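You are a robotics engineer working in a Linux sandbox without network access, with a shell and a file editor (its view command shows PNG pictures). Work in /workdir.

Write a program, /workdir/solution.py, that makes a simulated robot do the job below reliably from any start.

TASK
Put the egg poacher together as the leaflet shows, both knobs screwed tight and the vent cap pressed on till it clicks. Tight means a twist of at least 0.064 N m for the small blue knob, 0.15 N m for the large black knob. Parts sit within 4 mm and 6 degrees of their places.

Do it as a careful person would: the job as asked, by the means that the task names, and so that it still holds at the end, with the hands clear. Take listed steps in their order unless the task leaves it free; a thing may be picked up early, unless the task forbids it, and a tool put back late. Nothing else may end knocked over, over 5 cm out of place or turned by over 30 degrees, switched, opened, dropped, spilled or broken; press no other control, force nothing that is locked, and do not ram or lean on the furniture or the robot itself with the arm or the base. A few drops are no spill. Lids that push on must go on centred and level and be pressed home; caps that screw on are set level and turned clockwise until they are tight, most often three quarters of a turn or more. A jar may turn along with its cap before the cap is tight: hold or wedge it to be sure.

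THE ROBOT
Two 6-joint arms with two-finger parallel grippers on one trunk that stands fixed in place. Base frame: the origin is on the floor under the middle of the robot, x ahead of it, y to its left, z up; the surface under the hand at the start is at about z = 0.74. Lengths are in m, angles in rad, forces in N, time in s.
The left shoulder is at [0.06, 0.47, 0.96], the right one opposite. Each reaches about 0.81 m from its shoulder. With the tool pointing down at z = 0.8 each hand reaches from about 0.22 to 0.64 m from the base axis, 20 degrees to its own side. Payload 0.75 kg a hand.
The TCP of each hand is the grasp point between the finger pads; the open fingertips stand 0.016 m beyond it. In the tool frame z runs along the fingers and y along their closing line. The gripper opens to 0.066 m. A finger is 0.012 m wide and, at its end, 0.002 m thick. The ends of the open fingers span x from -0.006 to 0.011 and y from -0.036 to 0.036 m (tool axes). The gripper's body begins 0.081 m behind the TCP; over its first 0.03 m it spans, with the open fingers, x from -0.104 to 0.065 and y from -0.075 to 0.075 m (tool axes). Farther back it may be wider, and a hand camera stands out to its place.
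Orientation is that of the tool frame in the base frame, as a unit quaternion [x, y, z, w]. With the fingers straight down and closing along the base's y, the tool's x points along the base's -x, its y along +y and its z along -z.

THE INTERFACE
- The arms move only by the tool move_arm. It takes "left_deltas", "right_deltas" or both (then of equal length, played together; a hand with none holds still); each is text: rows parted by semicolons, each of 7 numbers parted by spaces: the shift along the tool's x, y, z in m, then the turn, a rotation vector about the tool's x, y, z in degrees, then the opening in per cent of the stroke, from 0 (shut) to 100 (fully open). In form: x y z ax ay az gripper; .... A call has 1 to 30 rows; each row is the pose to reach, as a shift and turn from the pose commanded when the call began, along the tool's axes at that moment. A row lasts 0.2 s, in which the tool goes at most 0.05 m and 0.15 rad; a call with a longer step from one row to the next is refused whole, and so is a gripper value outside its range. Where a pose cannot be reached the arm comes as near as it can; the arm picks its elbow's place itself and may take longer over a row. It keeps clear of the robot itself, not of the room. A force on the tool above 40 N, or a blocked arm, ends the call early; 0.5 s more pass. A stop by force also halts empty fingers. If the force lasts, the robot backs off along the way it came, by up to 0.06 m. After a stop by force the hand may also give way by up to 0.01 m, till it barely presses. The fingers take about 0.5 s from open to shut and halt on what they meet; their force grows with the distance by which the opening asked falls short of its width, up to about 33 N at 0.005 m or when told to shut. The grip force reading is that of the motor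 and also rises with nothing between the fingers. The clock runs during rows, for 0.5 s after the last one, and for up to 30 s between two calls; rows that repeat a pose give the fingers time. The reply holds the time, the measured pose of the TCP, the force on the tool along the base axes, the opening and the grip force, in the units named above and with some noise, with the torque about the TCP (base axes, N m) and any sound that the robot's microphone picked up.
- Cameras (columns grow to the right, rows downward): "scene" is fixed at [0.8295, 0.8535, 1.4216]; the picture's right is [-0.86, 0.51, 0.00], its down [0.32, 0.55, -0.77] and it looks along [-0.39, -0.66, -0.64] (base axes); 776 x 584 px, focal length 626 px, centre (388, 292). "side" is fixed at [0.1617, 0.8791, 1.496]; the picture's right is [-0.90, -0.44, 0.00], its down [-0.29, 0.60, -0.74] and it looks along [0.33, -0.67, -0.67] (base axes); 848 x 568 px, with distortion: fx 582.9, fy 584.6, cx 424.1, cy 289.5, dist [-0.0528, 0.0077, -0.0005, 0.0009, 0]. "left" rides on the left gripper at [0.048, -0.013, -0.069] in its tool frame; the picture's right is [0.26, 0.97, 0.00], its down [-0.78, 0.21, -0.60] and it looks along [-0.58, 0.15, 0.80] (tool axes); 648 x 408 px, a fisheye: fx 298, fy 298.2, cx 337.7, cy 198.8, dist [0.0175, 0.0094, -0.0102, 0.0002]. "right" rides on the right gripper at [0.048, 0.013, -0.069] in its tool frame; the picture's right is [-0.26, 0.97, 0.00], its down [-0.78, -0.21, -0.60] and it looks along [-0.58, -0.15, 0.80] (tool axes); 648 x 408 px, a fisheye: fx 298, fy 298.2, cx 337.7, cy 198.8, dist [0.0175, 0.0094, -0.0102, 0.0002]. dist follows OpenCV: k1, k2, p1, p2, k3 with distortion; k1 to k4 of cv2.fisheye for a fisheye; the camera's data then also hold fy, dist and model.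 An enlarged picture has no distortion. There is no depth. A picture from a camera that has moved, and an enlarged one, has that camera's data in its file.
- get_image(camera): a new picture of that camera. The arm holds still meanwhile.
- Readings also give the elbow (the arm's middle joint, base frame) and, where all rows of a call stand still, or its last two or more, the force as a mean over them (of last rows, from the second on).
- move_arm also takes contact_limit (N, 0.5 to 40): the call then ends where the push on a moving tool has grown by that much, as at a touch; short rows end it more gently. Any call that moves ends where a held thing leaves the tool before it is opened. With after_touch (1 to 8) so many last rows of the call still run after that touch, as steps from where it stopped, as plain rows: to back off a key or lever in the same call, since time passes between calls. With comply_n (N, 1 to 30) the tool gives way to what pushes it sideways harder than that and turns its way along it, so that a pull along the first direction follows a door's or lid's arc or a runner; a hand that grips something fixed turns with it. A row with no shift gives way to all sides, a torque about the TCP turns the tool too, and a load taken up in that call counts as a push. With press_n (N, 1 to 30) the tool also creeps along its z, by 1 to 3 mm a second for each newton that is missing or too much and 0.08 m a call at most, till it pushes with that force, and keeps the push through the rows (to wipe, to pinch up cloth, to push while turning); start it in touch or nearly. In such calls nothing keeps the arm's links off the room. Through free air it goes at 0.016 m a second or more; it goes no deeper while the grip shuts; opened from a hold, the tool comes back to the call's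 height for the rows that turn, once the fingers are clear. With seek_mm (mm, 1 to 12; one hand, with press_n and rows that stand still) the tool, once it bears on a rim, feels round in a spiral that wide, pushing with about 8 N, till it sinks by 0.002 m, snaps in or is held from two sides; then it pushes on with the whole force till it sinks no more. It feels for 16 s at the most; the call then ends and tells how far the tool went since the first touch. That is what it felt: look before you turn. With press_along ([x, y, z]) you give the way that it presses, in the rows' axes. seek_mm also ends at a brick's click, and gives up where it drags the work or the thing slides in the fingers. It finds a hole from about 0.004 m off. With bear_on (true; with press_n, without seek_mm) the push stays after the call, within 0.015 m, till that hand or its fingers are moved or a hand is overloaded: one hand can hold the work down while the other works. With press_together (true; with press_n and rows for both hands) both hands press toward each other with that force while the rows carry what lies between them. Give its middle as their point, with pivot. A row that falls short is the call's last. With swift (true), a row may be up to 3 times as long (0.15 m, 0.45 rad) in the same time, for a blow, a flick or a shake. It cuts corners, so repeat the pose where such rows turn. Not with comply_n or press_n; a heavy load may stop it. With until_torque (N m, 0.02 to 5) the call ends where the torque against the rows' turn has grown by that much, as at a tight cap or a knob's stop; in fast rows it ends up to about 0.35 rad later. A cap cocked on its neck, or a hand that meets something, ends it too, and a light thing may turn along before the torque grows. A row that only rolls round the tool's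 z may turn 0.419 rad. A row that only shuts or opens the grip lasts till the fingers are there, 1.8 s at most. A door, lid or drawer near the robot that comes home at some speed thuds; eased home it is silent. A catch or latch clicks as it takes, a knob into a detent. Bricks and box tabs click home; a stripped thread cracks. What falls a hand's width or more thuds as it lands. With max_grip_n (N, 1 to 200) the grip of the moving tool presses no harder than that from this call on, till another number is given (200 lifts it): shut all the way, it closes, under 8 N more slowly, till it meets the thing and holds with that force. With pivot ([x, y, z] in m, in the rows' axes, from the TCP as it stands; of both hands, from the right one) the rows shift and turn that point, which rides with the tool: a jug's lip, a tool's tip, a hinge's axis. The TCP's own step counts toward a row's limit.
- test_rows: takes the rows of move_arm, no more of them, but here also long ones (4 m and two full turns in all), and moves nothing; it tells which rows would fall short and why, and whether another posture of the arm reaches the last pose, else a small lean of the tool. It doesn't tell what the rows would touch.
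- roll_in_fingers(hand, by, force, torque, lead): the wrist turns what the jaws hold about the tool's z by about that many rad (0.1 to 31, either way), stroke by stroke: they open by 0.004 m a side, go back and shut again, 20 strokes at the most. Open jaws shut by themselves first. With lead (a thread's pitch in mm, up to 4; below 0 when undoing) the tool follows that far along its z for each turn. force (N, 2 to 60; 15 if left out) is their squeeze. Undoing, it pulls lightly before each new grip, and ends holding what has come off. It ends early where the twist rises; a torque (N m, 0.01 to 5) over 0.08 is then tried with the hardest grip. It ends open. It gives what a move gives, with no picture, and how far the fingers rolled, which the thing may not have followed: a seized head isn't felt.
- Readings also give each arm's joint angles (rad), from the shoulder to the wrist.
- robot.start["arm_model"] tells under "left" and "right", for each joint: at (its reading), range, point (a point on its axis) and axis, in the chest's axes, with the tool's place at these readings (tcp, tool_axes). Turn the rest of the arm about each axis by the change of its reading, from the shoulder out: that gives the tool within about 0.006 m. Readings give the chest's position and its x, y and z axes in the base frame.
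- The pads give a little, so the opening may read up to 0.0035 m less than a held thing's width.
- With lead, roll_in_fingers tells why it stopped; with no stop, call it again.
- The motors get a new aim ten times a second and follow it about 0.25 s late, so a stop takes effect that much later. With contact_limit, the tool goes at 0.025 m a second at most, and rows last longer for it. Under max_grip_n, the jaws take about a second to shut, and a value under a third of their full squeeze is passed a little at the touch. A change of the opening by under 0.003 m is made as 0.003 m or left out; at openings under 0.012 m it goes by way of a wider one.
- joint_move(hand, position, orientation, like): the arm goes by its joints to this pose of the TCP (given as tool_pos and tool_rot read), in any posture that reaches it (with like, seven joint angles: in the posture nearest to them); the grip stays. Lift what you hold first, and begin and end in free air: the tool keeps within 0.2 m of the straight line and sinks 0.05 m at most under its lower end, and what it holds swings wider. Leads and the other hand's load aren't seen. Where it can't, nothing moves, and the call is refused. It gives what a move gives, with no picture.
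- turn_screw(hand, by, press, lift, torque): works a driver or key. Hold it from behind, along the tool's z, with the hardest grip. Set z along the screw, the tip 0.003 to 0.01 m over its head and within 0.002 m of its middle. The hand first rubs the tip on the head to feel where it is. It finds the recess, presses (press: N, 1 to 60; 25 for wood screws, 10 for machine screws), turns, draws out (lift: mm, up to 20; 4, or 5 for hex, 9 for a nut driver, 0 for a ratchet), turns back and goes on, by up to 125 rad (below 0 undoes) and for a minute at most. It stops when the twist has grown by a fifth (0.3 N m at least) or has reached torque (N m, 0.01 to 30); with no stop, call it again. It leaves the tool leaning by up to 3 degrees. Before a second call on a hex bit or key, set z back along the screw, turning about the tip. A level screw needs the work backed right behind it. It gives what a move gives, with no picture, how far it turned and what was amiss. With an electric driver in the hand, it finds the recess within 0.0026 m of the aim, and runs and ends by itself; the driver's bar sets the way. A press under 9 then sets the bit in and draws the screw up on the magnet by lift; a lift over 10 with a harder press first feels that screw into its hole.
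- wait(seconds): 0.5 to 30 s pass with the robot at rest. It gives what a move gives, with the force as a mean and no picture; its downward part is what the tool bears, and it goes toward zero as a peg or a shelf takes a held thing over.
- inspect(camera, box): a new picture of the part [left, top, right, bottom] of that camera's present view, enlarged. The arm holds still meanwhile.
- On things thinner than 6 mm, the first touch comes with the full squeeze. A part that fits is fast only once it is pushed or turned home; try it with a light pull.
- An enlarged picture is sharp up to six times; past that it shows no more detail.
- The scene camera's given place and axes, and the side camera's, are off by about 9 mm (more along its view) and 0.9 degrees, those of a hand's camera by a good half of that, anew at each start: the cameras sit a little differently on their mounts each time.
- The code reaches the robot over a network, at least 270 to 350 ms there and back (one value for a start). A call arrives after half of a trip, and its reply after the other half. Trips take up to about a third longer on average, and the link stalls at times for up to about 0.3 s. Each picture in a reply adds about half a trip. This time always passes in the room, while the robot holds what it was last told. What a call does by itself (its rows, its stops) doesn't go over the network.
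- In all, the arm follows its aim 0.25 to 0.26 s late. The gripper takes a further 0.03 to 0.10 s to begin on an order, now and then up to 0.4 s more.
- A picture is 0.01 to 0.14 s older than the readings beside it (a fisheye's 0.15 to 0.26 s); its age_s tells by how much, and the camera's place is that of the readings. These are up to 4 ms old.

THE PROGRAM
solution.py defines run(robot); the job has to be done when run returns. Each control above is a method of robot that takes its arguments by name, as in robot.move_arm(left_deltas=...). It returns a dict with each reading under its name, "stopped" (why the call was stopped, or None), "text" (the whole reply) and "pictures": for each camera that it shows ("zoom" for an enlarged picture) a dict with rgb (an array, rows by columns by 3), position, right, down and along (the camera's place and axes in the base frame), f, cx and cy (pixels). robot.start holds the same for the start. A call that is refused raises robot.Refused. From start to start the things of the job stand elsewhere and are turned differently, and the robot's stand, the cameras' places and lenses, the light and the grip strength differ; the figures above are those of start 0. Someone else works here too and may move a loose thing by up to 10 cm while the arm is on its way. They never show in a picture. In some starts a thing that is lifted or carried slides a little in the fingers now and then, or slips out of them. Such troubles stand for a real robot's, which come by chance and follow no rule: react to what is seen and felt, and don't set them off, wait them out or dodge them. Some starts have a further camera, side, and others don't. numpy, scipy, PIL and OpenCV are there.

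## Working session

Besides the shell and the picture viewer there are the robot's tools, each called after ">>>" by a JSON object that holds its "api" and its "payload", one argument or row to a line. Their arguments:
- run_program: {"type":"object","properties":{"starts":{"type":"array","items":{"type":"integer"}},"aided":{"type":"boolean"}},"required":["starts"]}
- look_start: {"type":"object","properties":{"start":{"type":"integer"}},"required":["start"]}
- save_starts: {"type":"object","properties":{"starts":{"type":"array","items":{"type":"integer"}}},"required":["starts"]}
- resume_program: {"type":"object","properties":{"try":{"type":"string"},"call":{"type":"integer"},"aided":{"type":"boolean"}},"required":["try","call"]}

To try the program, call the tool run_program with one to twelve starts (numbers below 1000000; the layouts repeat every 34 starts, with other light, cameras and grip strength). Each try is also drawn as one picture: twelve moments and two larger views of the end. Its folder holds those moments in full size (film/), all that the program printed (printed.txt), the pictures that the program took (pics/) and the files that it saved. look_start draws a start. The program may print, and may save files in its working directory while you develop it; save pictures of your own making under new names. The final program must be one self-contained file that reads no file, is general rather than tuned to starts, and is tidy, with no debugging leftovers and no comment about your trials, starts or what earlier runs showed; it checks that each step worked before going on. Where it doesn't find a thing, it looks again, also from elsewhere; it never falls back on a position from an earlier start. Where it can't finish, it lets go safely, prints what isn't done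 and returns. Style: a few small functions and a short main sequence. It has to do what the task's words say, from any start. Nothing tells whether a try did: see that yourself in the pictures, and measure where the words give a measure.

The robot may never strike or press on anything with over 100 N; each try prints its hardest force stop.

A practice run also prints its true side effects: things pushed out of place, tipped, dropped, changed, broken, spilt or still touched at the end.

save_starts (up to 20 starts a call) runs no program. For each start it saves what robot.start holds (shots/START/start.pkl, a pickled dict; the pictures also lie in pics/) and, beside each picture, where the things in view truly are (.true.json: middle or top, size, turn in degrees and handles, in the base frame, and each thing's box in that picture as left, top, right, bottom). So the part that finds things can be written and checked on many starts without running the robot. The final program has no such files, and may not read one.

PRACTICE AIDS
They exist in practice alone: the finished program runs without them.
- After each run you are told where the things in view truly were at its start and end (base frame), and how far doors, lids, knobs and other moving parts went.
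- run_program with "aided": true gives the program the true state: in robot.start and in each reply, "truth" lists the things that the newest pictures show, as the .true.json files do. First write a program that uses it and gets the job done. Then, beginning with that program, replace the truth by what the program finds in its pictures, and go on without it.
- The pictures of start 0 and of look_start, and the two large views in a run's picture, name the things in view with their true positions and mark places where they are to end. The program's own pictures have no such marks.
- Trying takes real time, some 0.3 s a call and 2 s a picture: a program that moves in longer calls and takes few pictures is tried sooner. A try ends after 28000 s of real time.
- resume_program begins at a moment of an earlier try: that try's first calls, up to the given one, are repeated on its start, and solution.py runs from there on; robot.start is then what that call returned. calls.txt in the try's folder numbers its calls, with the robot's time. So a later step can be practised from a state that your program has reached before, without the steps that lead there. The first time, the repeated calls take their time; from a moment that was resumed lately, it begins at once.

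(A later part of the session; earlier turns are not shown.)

>>> {"api": "run_program", "payload": {
  "starts": [140,142,144,147,150,154,155,160,161,164,165,169],
  "aided": true
}}

```text
start 140: the program ran to its end; ended at 1837 s after 933 calls; force stops 0; side effects: none; picture: runs/021_start140/film.png
truly, at the start (base frame, m): poacher pan middle [0.578, -0.11, 0.771], turned -34.0 degrees; cup carrier middle [0.448, 0.183, 0.751], turned -101.0 degrees; yellow poaching cup middle [0.365, 0.413, 0.764], turned 57.0 degrees; yellow poaching cup middle [0.515, 0.419, 0.764], turned 104.0 degrees; yellow poaching cup middle [0.697, 0.396, 0.764], turned -136.0 degrees; yellow poaching cup middle [0.643, 0.122, 0.764], turned 157.0 degrees; glass poacher lid middle [0.567, -0.312, 0.771], turned -112.0 degrees; black heat collar middle [0.471, -0.545, 0.744], turned -102.0 degrees; small blue knob middle [0.309, 0.028, 0.75], turned -119.0 degrees; large black knob middle [0.626, -0.502, 0.754], turned 162.0 degrees; red vent cap middle [0.626, -0.599, 0.748], turned 64.0 degrees
truly, at the end (base frame, m): poacher pan middle [0.39, -0.029, 0.771], turned -28.0 degrees; cup carrier middle [0.328, 0.005, 0.797], turned -117.0 degrees; yellow poaching cup middle [0.38, 0.022, 0.787], turned 19.0 degrees; yellow poaching cup middle [0.311, 0.057, 0.787], turned 108.0 degrees; yellow poaching cup middle [0.345, -0.047, 0.787], turned -70.0 degrees; yellow poaching cup middle [0.276, -0.012, 0.787], turned -159.0 degrees; glass poacher lid middle [0.33, 0.004, 0.827], turned -29.0 degrees; black heat collar middle [0.329, 0.004, 0.846], turned -35.0 degrees; small blue knob middle [0.328, 0.005, 0.812], turned 114.0 degrees; large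 black knob middle [0.33, 0.004, 0.865], turned 12.0 degrees; red vent cap middle [0.626, -0.599, 0.748], turned 64.0 degrees
Trying again, as it was dropped on purpose.
Trying again, as it was dropped on purpose.
Trying again, as the cup is not in the hand.
Trying again, as the carrier doesn't show.
Trying again, as the carrier doesn't show.
Trying again, as it was dropped on purpose.
Trying again, as no grip reaches the vent cap.
Trying again, as no grip reaches the vent cap.
Trying again, as no grip reaches the vent cap.
Trying again, as no grip reaches the vent cap.
Trying again, as no grip reaches the vent cap.
Trying again, as no grip reaches the vent cap.
Trying again, as no grip reaches the vent cap.
Trying again, as no grip reaches the vent cap.
Not done, as the vent cap could not be handled. Not fitted: vent cap.

start 142: the program ran to its end; ended at 808 s after 385 calls; force stops 0; side effects: none; picture: runs/021_start142/film.png
truly, at the start (base frame, m): poacher pan middle [0.556, -0.062, 0.771], turned -33.0 degrees; cup carrier middle [0.419, 0.248, 0.751], turned -65.0 degrees; yellow poaching cup middle [0.371, 0.478, 0.764], turned -41.0 degrees; yellow poaching cup middle [0.562, 0.498, 0.764], turned 17.0 degrees; yellow poaching cup middle [0.629, 0.344, 0.764], turned 175.0 degrees; yellow poaching cup middle [0.615, 0.141, 0.764], turned -168.0 degrees; glass poacher lid middle [0.552, -0.283, 0.771], turned -128.0 degrees; black heat collar middle [0.22, -0.206, 0.744], turned -159.0 degrees; small blue knob middle [0.308, -0.024, 0.75], turned -113.0 degrees; large black knob middle [0.629, -0.475, 0.754], turned -75.0 degrees; red vent cap middle [0.478, -0.478, 0.748], turned -165.0 degrees
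truly, at the end (base frame, m): poacher pan middle [0.556, -0.062, 0.771], turned -33.0 degrees; cup carrier middle [0.419, 0.248, 0.751], turned -65.0 degrees; yellow poaching cup middle [0.371, 0.478, 0.764], turned -41.0 degrees; yellow poaching cup middle [0.562, 0.498, 0.764], turned 17.0 degrees; yellow poaching cup middle [0.629, 0.344, 0.764], turned 175.0 degrees; yellow poaching cup middle [0.615, 0.141, 0.764], turned -168.0 degrees; glass poacher lid middle [0.552, -0.283, 0.771], turned -128.0 degrees; black heat collar middle [0.22, -0.206, 0.744], turned -159.0 degrees; small blue knob middle [0.304, -0.017, 0.75], turned 32.0 degrees; large black knob middle [0.58, -0.594, 0.754], turned 40.0 degrees; red vent cap middle [0.468, -0.504, 0.748], turned 81.0 degrees
[29] TROUBLE? step on vent cap true tilt 0
[52] TROUBLE? step on vent cap true tilt 0
[80] TROUBLE? step on vent cap true tilt 90
[110] TROUBLE? step on vent cap true tilt 90
[171] DONE vent cap err [ 2.1  0.6 -0.9]
[171] TROUBLE? step on blue knob true tilt 0
[199] TROUBLE? step on blue knob true tilt 0
[228] TROUBLE? step on blue knob true tilt 0
[257] TROUBLE? step on blue knob true tilt 0
[264] DONE blue knob err [2.  0.1 1.2]
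[264] TROUBLE? step on black knob true tilt 0
[290] TROUBLE? step on black knob true tilt 180
[321] TROUBLE? step on black knob true tilt 180
[321] TROUBLE? step on black knob true tilt 180
[384] DONE black knob err [1.2 1.3 0.7]

start 144: the program ran to its end; ended at 1214 s after 611 calls; force stops 1, the hardest at 40 N; side effects: none; picture: runs/021_start144/film.png
truly, at the start (base frame, m): poacher pan middle [0.578, -0.06, 0.771], turned -34.0 degrees; cup carrier middle [0.474, 0.253, 0.751], turned -41.0 degrees; yellow poaching cup middle [0.456, 0.486, 0.764], turned -60.0 degrees; yellow poaching cup middle [0.653, 0.476, 0.764], turned -16.0 degrees; yellow poaching cup middle [0.664, 0.28, 0.764], turned -177.0 degrees; yellow poaching cup middle [0.66, 0.129, 0.764], turned 179.0 degrees; glass poacher lid middle [0.52, -0.27, 0.771], turned -130.0 degrees; black heat collar middle [0.636, -0.514, 0.744], turned -110.0 degrees; small blue knob middle [0.29, -0.044, 0.75], turned -110.0 degrees; large black knob middle [0.281, -0.375, 0.754], turned 76.0 degrees; red vent cap middle [0.483, -0.447, 0.748], turned 166.0 degrees
truly, at the end (base frame, m): poacher pan middle [0.388, -0.006, 0.771], turned -26.0 degrees; cup carrier middle [0.324, 0.025, 0.797], turned -28.0 degrees; yellow poaching cup middle [0.308, 0.077, 0.787], turned 108.0 degrees; yellow poaching cup middle [0.377, 0.042, 0.787], turned -2.0 degrees; yellow poaching cup middle [0.272, 0.008, 0.787], turned -159.0 degrees; yellow poaching cup middle [0.34, -0.028, 0.787], turned -73.0 degrees; glass poacher lid middle [0.325, 0.025, 0.827], turned -24.0 degrees; black heat collar middle [0.325, 0.024, 0.846], turned -2.0 degrees; small blue knob middle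 [0.324, 0.025, 0.812], turned 60.0 degrees; large black knob middle [0.325, 0.025, 0.865], turned -52.0 degrees; red vent cap middle [0.376, 0.002, 0.852], turned -41.0 degrees
The egg poacher is put together.

start 147: the program ran to its end; ended at 811 s after 391 calls; force stops 0; side effects: none; picture: runs/021_start147/film.png
truly, at the start (base frame, m): poacher pan middle [0.577, -0.109, 0.771], turned -28.0 degrees; cup carrier middle [0.566, 0.238, 0.751], turned -74.0 degrees; yellow poaching cup middle [0.294, 0.332, 0.764], turned 154.0 degrees; yellow poaching cup middle [0.632, 0.488, 0.764], turned -17.0 degrees; yellow poaching cup middle [0.713, 0.262, 0.764], turned -165.0 degrees; yellow poaching cup middle [0.686, 0.118, 0.764], turned 175.0 degrees; glass poacher lid middle [0.594, -0.269, 0.771], turned -138.0 degrees; black heat collar middle [0.387, -0.497, 0.744], turned 65.0 degrees; small blue knob middle [0.383, 0.156, 0.75], turned -17.0 degrees; large black knob middle [0.565, -0.459, 0.754], turned 124.0 degrees; red vent cap middle [0.394, -0.334, 0.748], turned -79.0 degrees
truly, at the end (base frame, m): poacher pan middle [0.377, -0.004, 0.771], turned -32.0 degrees; cup carrier middle [0.317, 0.032, 0.797], turned -122.0 degrees; yellow poaching cup middle [0.305, 0.086, 0.788], turned 102.0 degrees; yellow poaching cup middle [0.372, 0.043, 0.788], turned 14.0 degrees; yellow poaching cup middle [0.263, 0.02, 0.788], turned -168.0 degrees; yellow poaching cup middle [0.718, 0.068, 0.764], turned 175.0 degrees; glass poacher lid middle [0.594, -0.269, 0.771], turned -138.0 degrees; black heat collar middle [0.387, -0.497, 0.744], turned 65.0 degrees; small blue knob middle [0.317, 0.032, 0.812], turned -159.0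 degrees; large black knob middle [0.565, -0.459, 0.754], turned 124.0 degrees; red vent cap middle [0.394, -0.334, 0.748], turned -79.0 degrees
Trying again, as the cup is not as it was.
Trying again, as no grip reaches the cup.
Trying again, as no grip reaches the cup.
Trying again, as no grip reaches the cup.
Trying again, as no grip reaches the cup.
Trying again, as no grip reaches the cup.
Trying again, as no grip reaches the cup.
Trying again, as no grip reaches the cup.
Not done, as the cup could not be handled. Not fitted: collar, lid, cup, black knob, vent cap.

start 150: the program ran to its end; ended at 1369 s after 664 calls; force stops 0; side effects: none; picture: runs/021_start150/film.png
truly, at the start (base frame, m): poacher pan middle [0.578, -0.16, 0.771], turned -34.0 degrees; cup carrier middle [0.374, 0.192, 0.751], turned -180.0 degrees; yellow poaching cup middle [0.303, 0.368, 0.764], turned 41.0 degrees; yellow poaching cup middle [0.429, 0.354, 0.764], turned -76.0 degrees; yellow poaching cup middle [0.57, 0.395, 0.764], turned 144.0 degrees; yellow poaching cup middle [0.578, 0.072, 0.764], turned 154.0 degrees; glass poacher lid middle [0.584, -0.35, 0.771], turned -110.0 degrees; black heat collar middle [0.231, -0.209, 0.744], turned 10.0 degrees; small blue knob middle [0.614, 0.19, 0.75], turned -24.0 degrees; large black knob middle [0.392, -0.566, 0.754], turned -53.0 degrees; red vent cap middle [0.589, -0.509, 0.748], turned 87.0 degrees
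truly, at the end (base frame, m): poacher pan middle [0.373, -0.008, 0.771], turned -34.0 degrees; cup carrier middle [0.314, 0.032, 0.797], turned 142.0 degrees; yellow poaching cup middle [0.307, 0.086, 0.787], turned 89.0 degrees; yellow poaching cup middle [0.369, 0.037, 0.787], turned 11.0 degrees; yellow poaching cup middle [0.32, -0.023, 0.787], turned -78.0 degrees; yellow poaching cup middle [0.259, 0.025, 0.787], turned 180.0 degrees; glass poacher lid middle [0.316, 0.031, 0.827], turned -33.0 degrees; black heat collar middle [0.316, 0.032, 0.846], turned 70.0 degrees; small blue knob middle [0.314, 0.032, 0.812], turned 92.0 degrees; large black knob middle [0.316, 0.031, 0.865], turned 166.0 degrees; red vent cap middle [0.363, 0.001, 0.852], turned 90.0 degrees
Trying again, as it was dropped on purpose.
The egg poacher is put together.

start 154: the program ran to its end; ended at 1150 s after 564 calls; force stops 0; side effects: none; picture: runs/021_start154/film.png
truly, at the start (base frame, m): poacher pan middle [0.578, -0.06, 0.771], turned -34.0 degrees; cup carrier middle [0.523, 0.216, 0.751], turned -66.0 degrees; yellow poaching cup middle [0.317, 0.358, 0.764], turned -39.0 degrees; yellow poaching cup middle [0.442, 0.428, 0.764], turned -144.0 degrees; yellow poaching cup middle [0.557, 0.416, 0.764], turned -138.0 degrees; yellow poaching cup middle [0.645, 0.115, 0.764], turned 180.0 degrees; glass poacher lid middle [0.546, -0.263, 0.771], turned -129.0 degrees; black heat collar middle [0.596, -0.477, 0.744], turned -122.0 degrees; small blue knob middle [0.267, 0.071, 0.75], turned -87.0 degrees; large black knob middle [0.271, -0.158, 0.754], turned 149.0 degrees; red vent cap middle [0.439, -0.479, 0.748], turned -48.0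 degrees
truly, at the end (base frame, m): poacher pan middle [0.374, 0.004, 0.771], turned -25.0 degrees; cup carrier middle [0.311, 0.034, 0.797], turned -115.0 degrees; yellow poaching cup middle [0.293, 0.086, 0.787], turned 113.0 degrees; yellow poaching cup middle [0.363, 0.052, 0.787], turned 8.0 degrees; yellow poaching cup middle [0.259, 0.014, 0.787], turned -160.0 degrees; yellow poaching cup middle [0.33, -0.018, 0.787], turned -77.0 degrees; glass poacher lid middle [0.311, 0.033, 0.827], turned -26.0 degrees; black heat collar middle [0.311, 0.034, 0.846], turned -24.0 degrees; small blue knob middle [0.311, 0.034, 0.812], turned 77.0 degrees; large black knob middle [0.311, 0.033, 0.865], turned 22.0 degrees; red vent cap middle [0.362, 0.009, 0.852], turned 106.0 degrees
The egg poacher is put together.

start 155: the program ran to its end; ended at 694 s after 344 calls; force stops 0; side effects: none; picture: runs/021_start155/film.png
truly, at the start (base frame, m): poacher pan middle [0.555, 0.035, 0.771], turned -32.0 degrees; cup carrier middle [0.315, 0.353, 0.751], turned -102.0 degrees; yellow poaching cup middle [0.519, 0.485, 0.764], turned 141.0 degrees; yellow poaching cup middle [0.484, 0.296, 0.764], turned -86.0 degrees; yellow poaching cup middle [0.629, 0.33, 0.764], turned -26.0 degrees; yellow poaching cup middle [0.62, 0.219, 0.764], turned 177.0 degrees; glass poacher lid middle [0.563, -0.164, 0.771], turned -125.0 degrees; black heat collar middle [0.366, -0.36, 0.744], turned -95.0 degrees; small blue knob middle [0.275, 0.049, 0.75], turned 7.0 degrees; large black knob middle [0.374, -0.292, 0.754], turned -22.0 degrees; red vent cap middle [0.445, -0.421, 0.748], turned 70.0 degrees
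truly, at the end (base frame, m): poacher pan middle [0.555, 0.035, 0.771], turned -32.0 degrees; cup carrier middle [0.315, 0.353, 0.751], turned -102.0 degrees; yellow poaching cup middle [0.519, 0.485, 0.764], turned 141.0 degrees; yellow poaching cup middle [0.484, 0.296, 0.764], turned -86.0 degrees; yellow poaching cup middle [0.629, 0.33, 0.764], turned -26.0 degrees; yellow poaching cup middle [0.62, 0.219, 0.764], turned 177.0 degrees; glass poacher lid middle [0.563, -0.164, 0.771], turned -125.0 degrees; black heat collar middle [0.366, -0.36, 0.744], turned -95.0 degrees; small blue knob middle [0.309, -0.045, 0.75], turned 19.0 degrees; large black knob middle [0.368, -0.267, 0.754], turned -63.0 degrees; red vent cap middle [0.368, -0.394, 0.749], turned -91.0 degrees
[29] TROUBLE? step on vent cap true tilt 0
[54] TROUBLE? step on vent cap true tilt 0
[82] TROUBLE? step on vent cap true tilt 90
test: the vent cap is not as it was
[94] TROUBLE? step on vent cap true tilt 90
test: no grip reaches the vent cap
[108] DONE vent cap err [3.8 3.3 7. ] TILT 90
[108] TROUBLE? step on blue knob true tilt 0
[133] TROUBLE? step on blue knob true tilt 0
[165] TROUBLE? step on blue knob true tilt 90
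[195] TROUBLE? step on blue knob true tilt 90
[255] DONE blue knob err [-5.   2.8  0.4]
[255] TROUBLE? step on black knob true tilt 0
[279] TROUBLE? step on black knob true tilt 0
[308] TROUBLE? step on black knob true tilt 90
[336] TROUBLE? step on black knob true tilt 0
[343] DONE black knob err [-5.2  3.4 -0.2]

start 160: the program ran to its end; ended at 1450 s after 734 calls; force stops 0; side effects: none; picture: runs/021_start160/film.png
truly, at the start (base frame, m): poacher pan middle [0.56, -0.077, 0.771], turned -30.0 degrees; cup carrier middle [0.515, 0.225, 0.751], turned -70.0 degrees; yellow poaching cup middle [0.345, 0.37, 0.764], turned -161.0 degrees; yellow poaching cup middle [0.56, 0.534, 0.764], turned -155.0 degrees; yellow poaching cup middle [0.67, 0.439, 0.764], turned 21.0 degrees; yellow poaching cup middle [0.664, 0.121, 0.764], turned 180.0 degrees; glass poacher lid middle [0.445, -0.246, 0.771], turned -112.0 degrees; black heat collar middle [0.417, -0.429, 0.744], turned 85.0 degrees; small blue knob middle [0.351, 0.165, 0.75], turned 16.0 degrees; large black knob middle [0.514, -0.458, 0.754], turned -53.0 degrees; red vent cap middle [0.598, -0.437, 0.748], turned 84.0 degrees
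truly, at the end (base frame, m): poacher pan middle [0.372, 0.008, 0.771], turned -30.0 degrees; cup carrier middle [0.311, 0.043, 0.797], turned -120.0 degrees; yellow poaching cup middle [0.296, 0.096, 0.787], turned 107.0 degrees; yellow poaching cup middle [0.365, 0.058, 0.787], turned 15.0 degrees; yellow poaching cup middle [0.258, 0.029, 0.787], turned -163.0 degrees; yellow poaching cup middle [0.326, -0.01, 0.787], turned -74.0 degrees; glass poacher lid middle [0.313, 0.044, 0.827], turned -29.0 degrees; black heat collar middle [0.313, 0.043, 0.846], turned 136.0 degrees; small blue knob middle [0.311, 0.043, 0.812], turned -102.0 degrees; large black knob middle [0.313, 0.044, 0.865], turned 149.0 degrees; red vent cap middle [0.362, 0.017, 0.852], turned -122.0 degrees
Trying again, as the left arm was stopped: stopped in row 4 (left hand): the held thing left the tool; the commanded pose is now the measured one.
Trying again, as the lid is not in the hand.
The egg poacher is put together.

start 161: the program ran to its end; ended at 1140 s after 593 calls; force stops 0; side effects: none; picture: runs/021_start161/film.png
truly, at the start (base frame, m): poacher pan middle [0.578, -0.059, 0.771], turned -34.0 degrees; cup carrier middle [0.44, 0.212, 0.751], turned -88.0 degrees; yellow poaching cup middle [0.291, 0.401, 0.764], turned 89.0 degrees; yellow poaching cup middle [0.387, 0.459, 0.764], turned 73.0 degrees; yellow poaching cup middle [0.699, 0.428, 0.764], turned 95.0 degrees; yellow poaching cup middle [0.604, 0.124, 0.764], turned 178.0 degrees; glass poacher lid middle [0.61, -0.286, 0.771], turned -112.0 degrees; black heat collar middle [0.405, -0.292, 0.744], turned 179.0 degrees; small blue knob middle [0.325, 0.041, 0.75],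 turned -7.0 degrees; large black knob middle [0.533, -0.466, 0.754], turned 30.0 degrees; red vent cap middle [0.377, -0.472, 0.748], turned 14.0 degrees
truly, at the end (base frame, m): poacher pan middle [0.385, 0.006, 0.771], turned -18.0 degrees; cup carrier middle [0.317, 0.028, 0.797], turned -108.0 degrees; yellow poaching cup middle [0.367, 0.053, 0.787], turned 27.0 degrees; yellow poaching cup middle [0.292, 0.077, 0.787], turned 113.0 degrees; yellow poaching cup middle [0.342, -0.022, 0.787], turned -61.0 degrees; yellow poaching cup middle [0.268, 0.003, 0.787], turned -153.0 degrees; glass poacher lid middle [0.317, 0.027, 0.827], turned -27.0 degrees; black heat collar middle [0.317, 0.027, 0.846], turned -149.0 degrees; small blue knob middle [0.317, 0.028, 0.812], turned 147.0 degrees; large black knob middle [0.2, 0.174, 0.758], turned 11.0 degrees; red vent cap middle [0.377, -0.472, 0.748], turned 14.0 degrees
Trying again, as the pan is not as it was.
Trying again, as the black knob is not in the hand.
Trying again, as the black knob is not in the hand.
Trying again, as the black knob is not in the hand.
Trying again, as the black knob is not in the hand.
Trying again, as the black knob is not in the hand.
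Trying again, as the black knob is not in the hand.
Trying again, as the black knob is not in the hand.
Trying again, as the black knob is not in the hand.
Not done, as the black knob could not be handled. Not fitted: vent cap.

start 164: the program ran to its end; ended at 1230 s after 580 calls; force stops 0; side effects: none; picture: runs/021_start164/film.png
truly, at the start (base frame, m): poacher pan middle [0.578, -0.06, 0.771], turned -34.0 degrees; cup carrier middle [0.451, 0.26, 0.751], turned -78.0 degrees; yellow poaching cup middle [0.347, 0.451, 0.764], turned 11.0 degrees; yellow poaching cup middle [0.624, 0.483, 0.764], turned 89.0 degrees; yellow poaching cup middle [0.632, 0.32, 0.764], turned -156.0 degrees; yellow poaching cup middle [0.63, 0.175, 0.764], turned -173.0 degrees; glass poacher lid middle [0.454, -0.275, 0.771], turned -133.0 degrees; black heat collar middle [0.487, -0.484, 0.744], turned -141.0 degrees; small blue knob middle [0.293, -0.043, 0.75], turned -138.0 degrees; large black knob middle [0.607, -0.471, 0.754], turned -104.0 degrees; red vent cap middle [0.63, -0.389, 0.748], turned -124.0 degrees
truly, at the end (base frame, m): poacher pan middle [0.383, -0.017, 0.771], turned -28.0 degrees; cup carrier middle [0.321, 0.017, 0.797], turned -112.0 degrees; yellow poaching cup middle [0.372, 0.039, 0.787], turned 16.0 degrees; yellow poaching cup middle [0.3, 0.068, 0.787], turned 115.0 degrees; yellow poaching cup middle [0.344, -0.034, 0.787], turned -61.0 degrees; yellow poaching cup middle [0.271, -0.005, 0.787], turned -140.0 degrees; glass poacher lid middle [0.322, 0.016, 0.827], turned -24.0 degrees; black heat collar middle [0.321, 0.016, 0.846], turned -95.0 degrees; small blue knob middle [0.321, 0.017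, 0.812], turned -121.0 degrees; large black knob middle [0.322, 0.016, 0.865], turned 95.0 degrees; red vent cap middle [0.373, -0.007, 0.852], turned 23.0 degrees
The egg poacher is put together.

start 165: the program ran to its end; ended at 1262 s after 634 calls; force stops 0; side effects: none; picture: runs/021_start165/film.png
truly, at the start (base frame, m): poacher pan middle [0.578, -0.16, 0.771], turned -34.0 degrees; cup carrier middle [0.408, 0.178, 0.751], turned -53.0 degrees; yellow poaching cup middle [0.509, 0.421, 0.764], turned -119.0 degrees; yellow poaching cup middle [0.676, 0.376, 0.764], turned -22.0 degrees; yellow poaching cup middle [0.666, 0.215, 0.764], turned 166.0 degrees; yellow poaching cup middle [0.635, 0.059, 0.764], turned -155.0 degrees; glass poacher lid middle [0.53, -0.361, 0.771], turned -118.0 degrees; black heat collar middle [0.578, -0.554, 0.744], turned 85.0 degrees; small blue knob middle [0.307, -0.127, 0.75], turned -43.0 degrees; large black knob middle [0.293, -0.394, 0.754], turned 73.0 degrees; red vent cap middle [0.408, -0.657, 0.748], turned 167.0 degrees
truly, at the end (base frame, m): poacher pan middle [0.374, -0.024, 0.771], turned -27.0 degrees; cup carrier middle [0.312, 0.009, 0.797], turned -27.0 degrees; yellow poaching cup middle [0.296, 0.062, 0.787], turned 106.0 degrees; yellow poaching cup middle [0.365, 0.026, 0.787], turned 19.0 degrees; yellow poaching cup middle [0.259, -0.008, 0.787], turned -159.0 degrees; yellow poaching cup middle [0.33, -0.044, 0.787], turned -70.0 degrees; glass poacher lid middle [0.313, 0.009, 0.827], turned -26.0 degrees; black heat collar middle [0.313, 0.009, 0.846], turned 172.0 degrees; small blue knob middle [0.312, 0.009, 0.812], turned 129.0 degrees;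 large black knob middle [0.313, 0.009, 0.865], turned -81.0 degrees; red vent cap middle [0.364, -0.015, 0.852], turned -12.0 degrees
The egg poacher is put together.

start 169: the program ran to its end; ended at 828 s after 393 calls; force stops 0; side effects: none; picture: runs/021_start169/film.png
truly, at the start (base frame, m): poacher pan middle [0.554, -0.093, 0.771], turned -26.0 degrees; cup carrier middle [0.528, 0.231, 0.751], turned -71.0 degrees; yellow poaching cup middle [0.325, 0.437, 0.764], turned 56.0 degrees; yellow poaching cup middle [0.454, 0.487, 0.764], turned 111.0 degrees; yellow poaching cup middle [0.565, 0.392, 0.764], turned 165.0 degrees; yellow poaching cup middle [0.645, 0.115, 0.764], turned 180.0 degrees; glass poacher lid middle [0.551, -0.279, 0.771], turned -134.0 degrees; black heat collar middle [0.601, -0.487, 0.744], turned -102.0 degrees; small blue knob middle [0.311, 0.186, 0.75], turned 4.0 degrees; large black knob middle [0.273, -0.259, 0.754], turned -2.0 degrees; red vent cap middle [0.53, -0.457, 0.748], turned -76.0 degrees
truly, at the end (base frame, m): poacher pan middle [0.554, -0.093, 0.771], turned -26.0 degrees; cup carrier middle [0.528, 0.231, 0.751], turned -71.0 degrees; yellow poaching cup middle [0.325, 0.437, 0.764], turned 56.0 degrees; yellow poaching cup middle [0.454, 0.487, 0.764], turned 111.0 degrees; yellow poaching cup middle [0.565, 0.392, 0.764], turned 165.0 degrees; yellow poaching cup middle [0.645, 0.115, 0.764], turned 180.0 degrees; glass poacher lid middle [0.551, -0.279, 0.771], turned -134.0 degrees; black heat collar middle [0.601, -0.487, 0.744], turned -102.0 degrees; small blue knob middle [0.336, 0.098, 0.75], turned -33.0 degrees; large black knob middle [0.349, -0.247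, 0.754], turned 92.0 degrees; red vent cap middle [0.52, -0.452, 0.748], turned 127.0 degrees
[29] TROUBLE? step on vent cap true tilt 0
[53] TROUBLE? step on vent cap true tilt 90
[81] TROUBLE? step on vent cap true tilt 90
[109] TROUBLE? step on vent cap true tilt 90
[171] DONE vent cap err [ 1.5  1.  -0.1]
[171] TROUBLE? step on blue knob true tilt 0
[195] TROUBLE? step on blue knob true tilt 0
test: the blue knob is not as it was
[207] TROUBLE? step on blue knob true tilt 0
[238] TROUBLE? step on blue knob true tilt 90
[301] DONE blue knob err [ 5.2  0.9 -0.7]
[301] TROUBLE? step on black knob true tilt 0
[328] TROUBLE? step on black knob true tilt 0
[357] TROUBLE? step on black knob true tilt 90
[385] TROUBLE? step on black knob true tilt 0
[392] DONE black knob err [1.4 1.2 0.5]
```

```bash
cd /workdir; ls; ls src dev; wc src/*; ls runs | tail -30
```

```text
dev
pics
runs
shots
solution.py
src
start0
dev:
__pycache__
allviews.py
arm0.py
build.sh
cache17.py
core.py
ed.py
err1.pkl
err1.py
err2.py
fing1.py
geo1.py
geo2.py
harness.py
kin.py
lagdata.py
layouts.py
lg.sh
mock.py
mockall.sh
mont.py
play.py
plot.py
rec.py
smoke.py
tv.py
vis0.py
x1.py
x10.py
x2.py
x3.py
x4.py
x5.py
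x6.py
x7.py
x8.py
x9.py

src:
a_head.py
b_vision.py
c_arm.py
d_bench.py
e_handling.py
f_task.py
g_run.py
  146   676  4607 src/a_head.py
  345  2485 18042 src/b_vision.py
  326  1999 16704 src/c_arm.py
  297  1604 12510 src/d_bench.py
  265  1775 12551 src/e_handling.py
  419  2105 16462 src/f_task.py
   18    61   596 src/g_run.py
 1816 10705 81472 total
019_start16
019_start2
019_start21
019_start23
019_start32
019_start5
020_start105
020_start109
020_start111
020_start114
020_start117
020_start119
020_start122
020_start124
020_start128
020_start129
020_start132
020_start133
021_start140
021_start142
021_start144
021_start147
021_start150
021_start154
021_start155
021_start160
021_start161
021_start164
021_start165
021_start169
```

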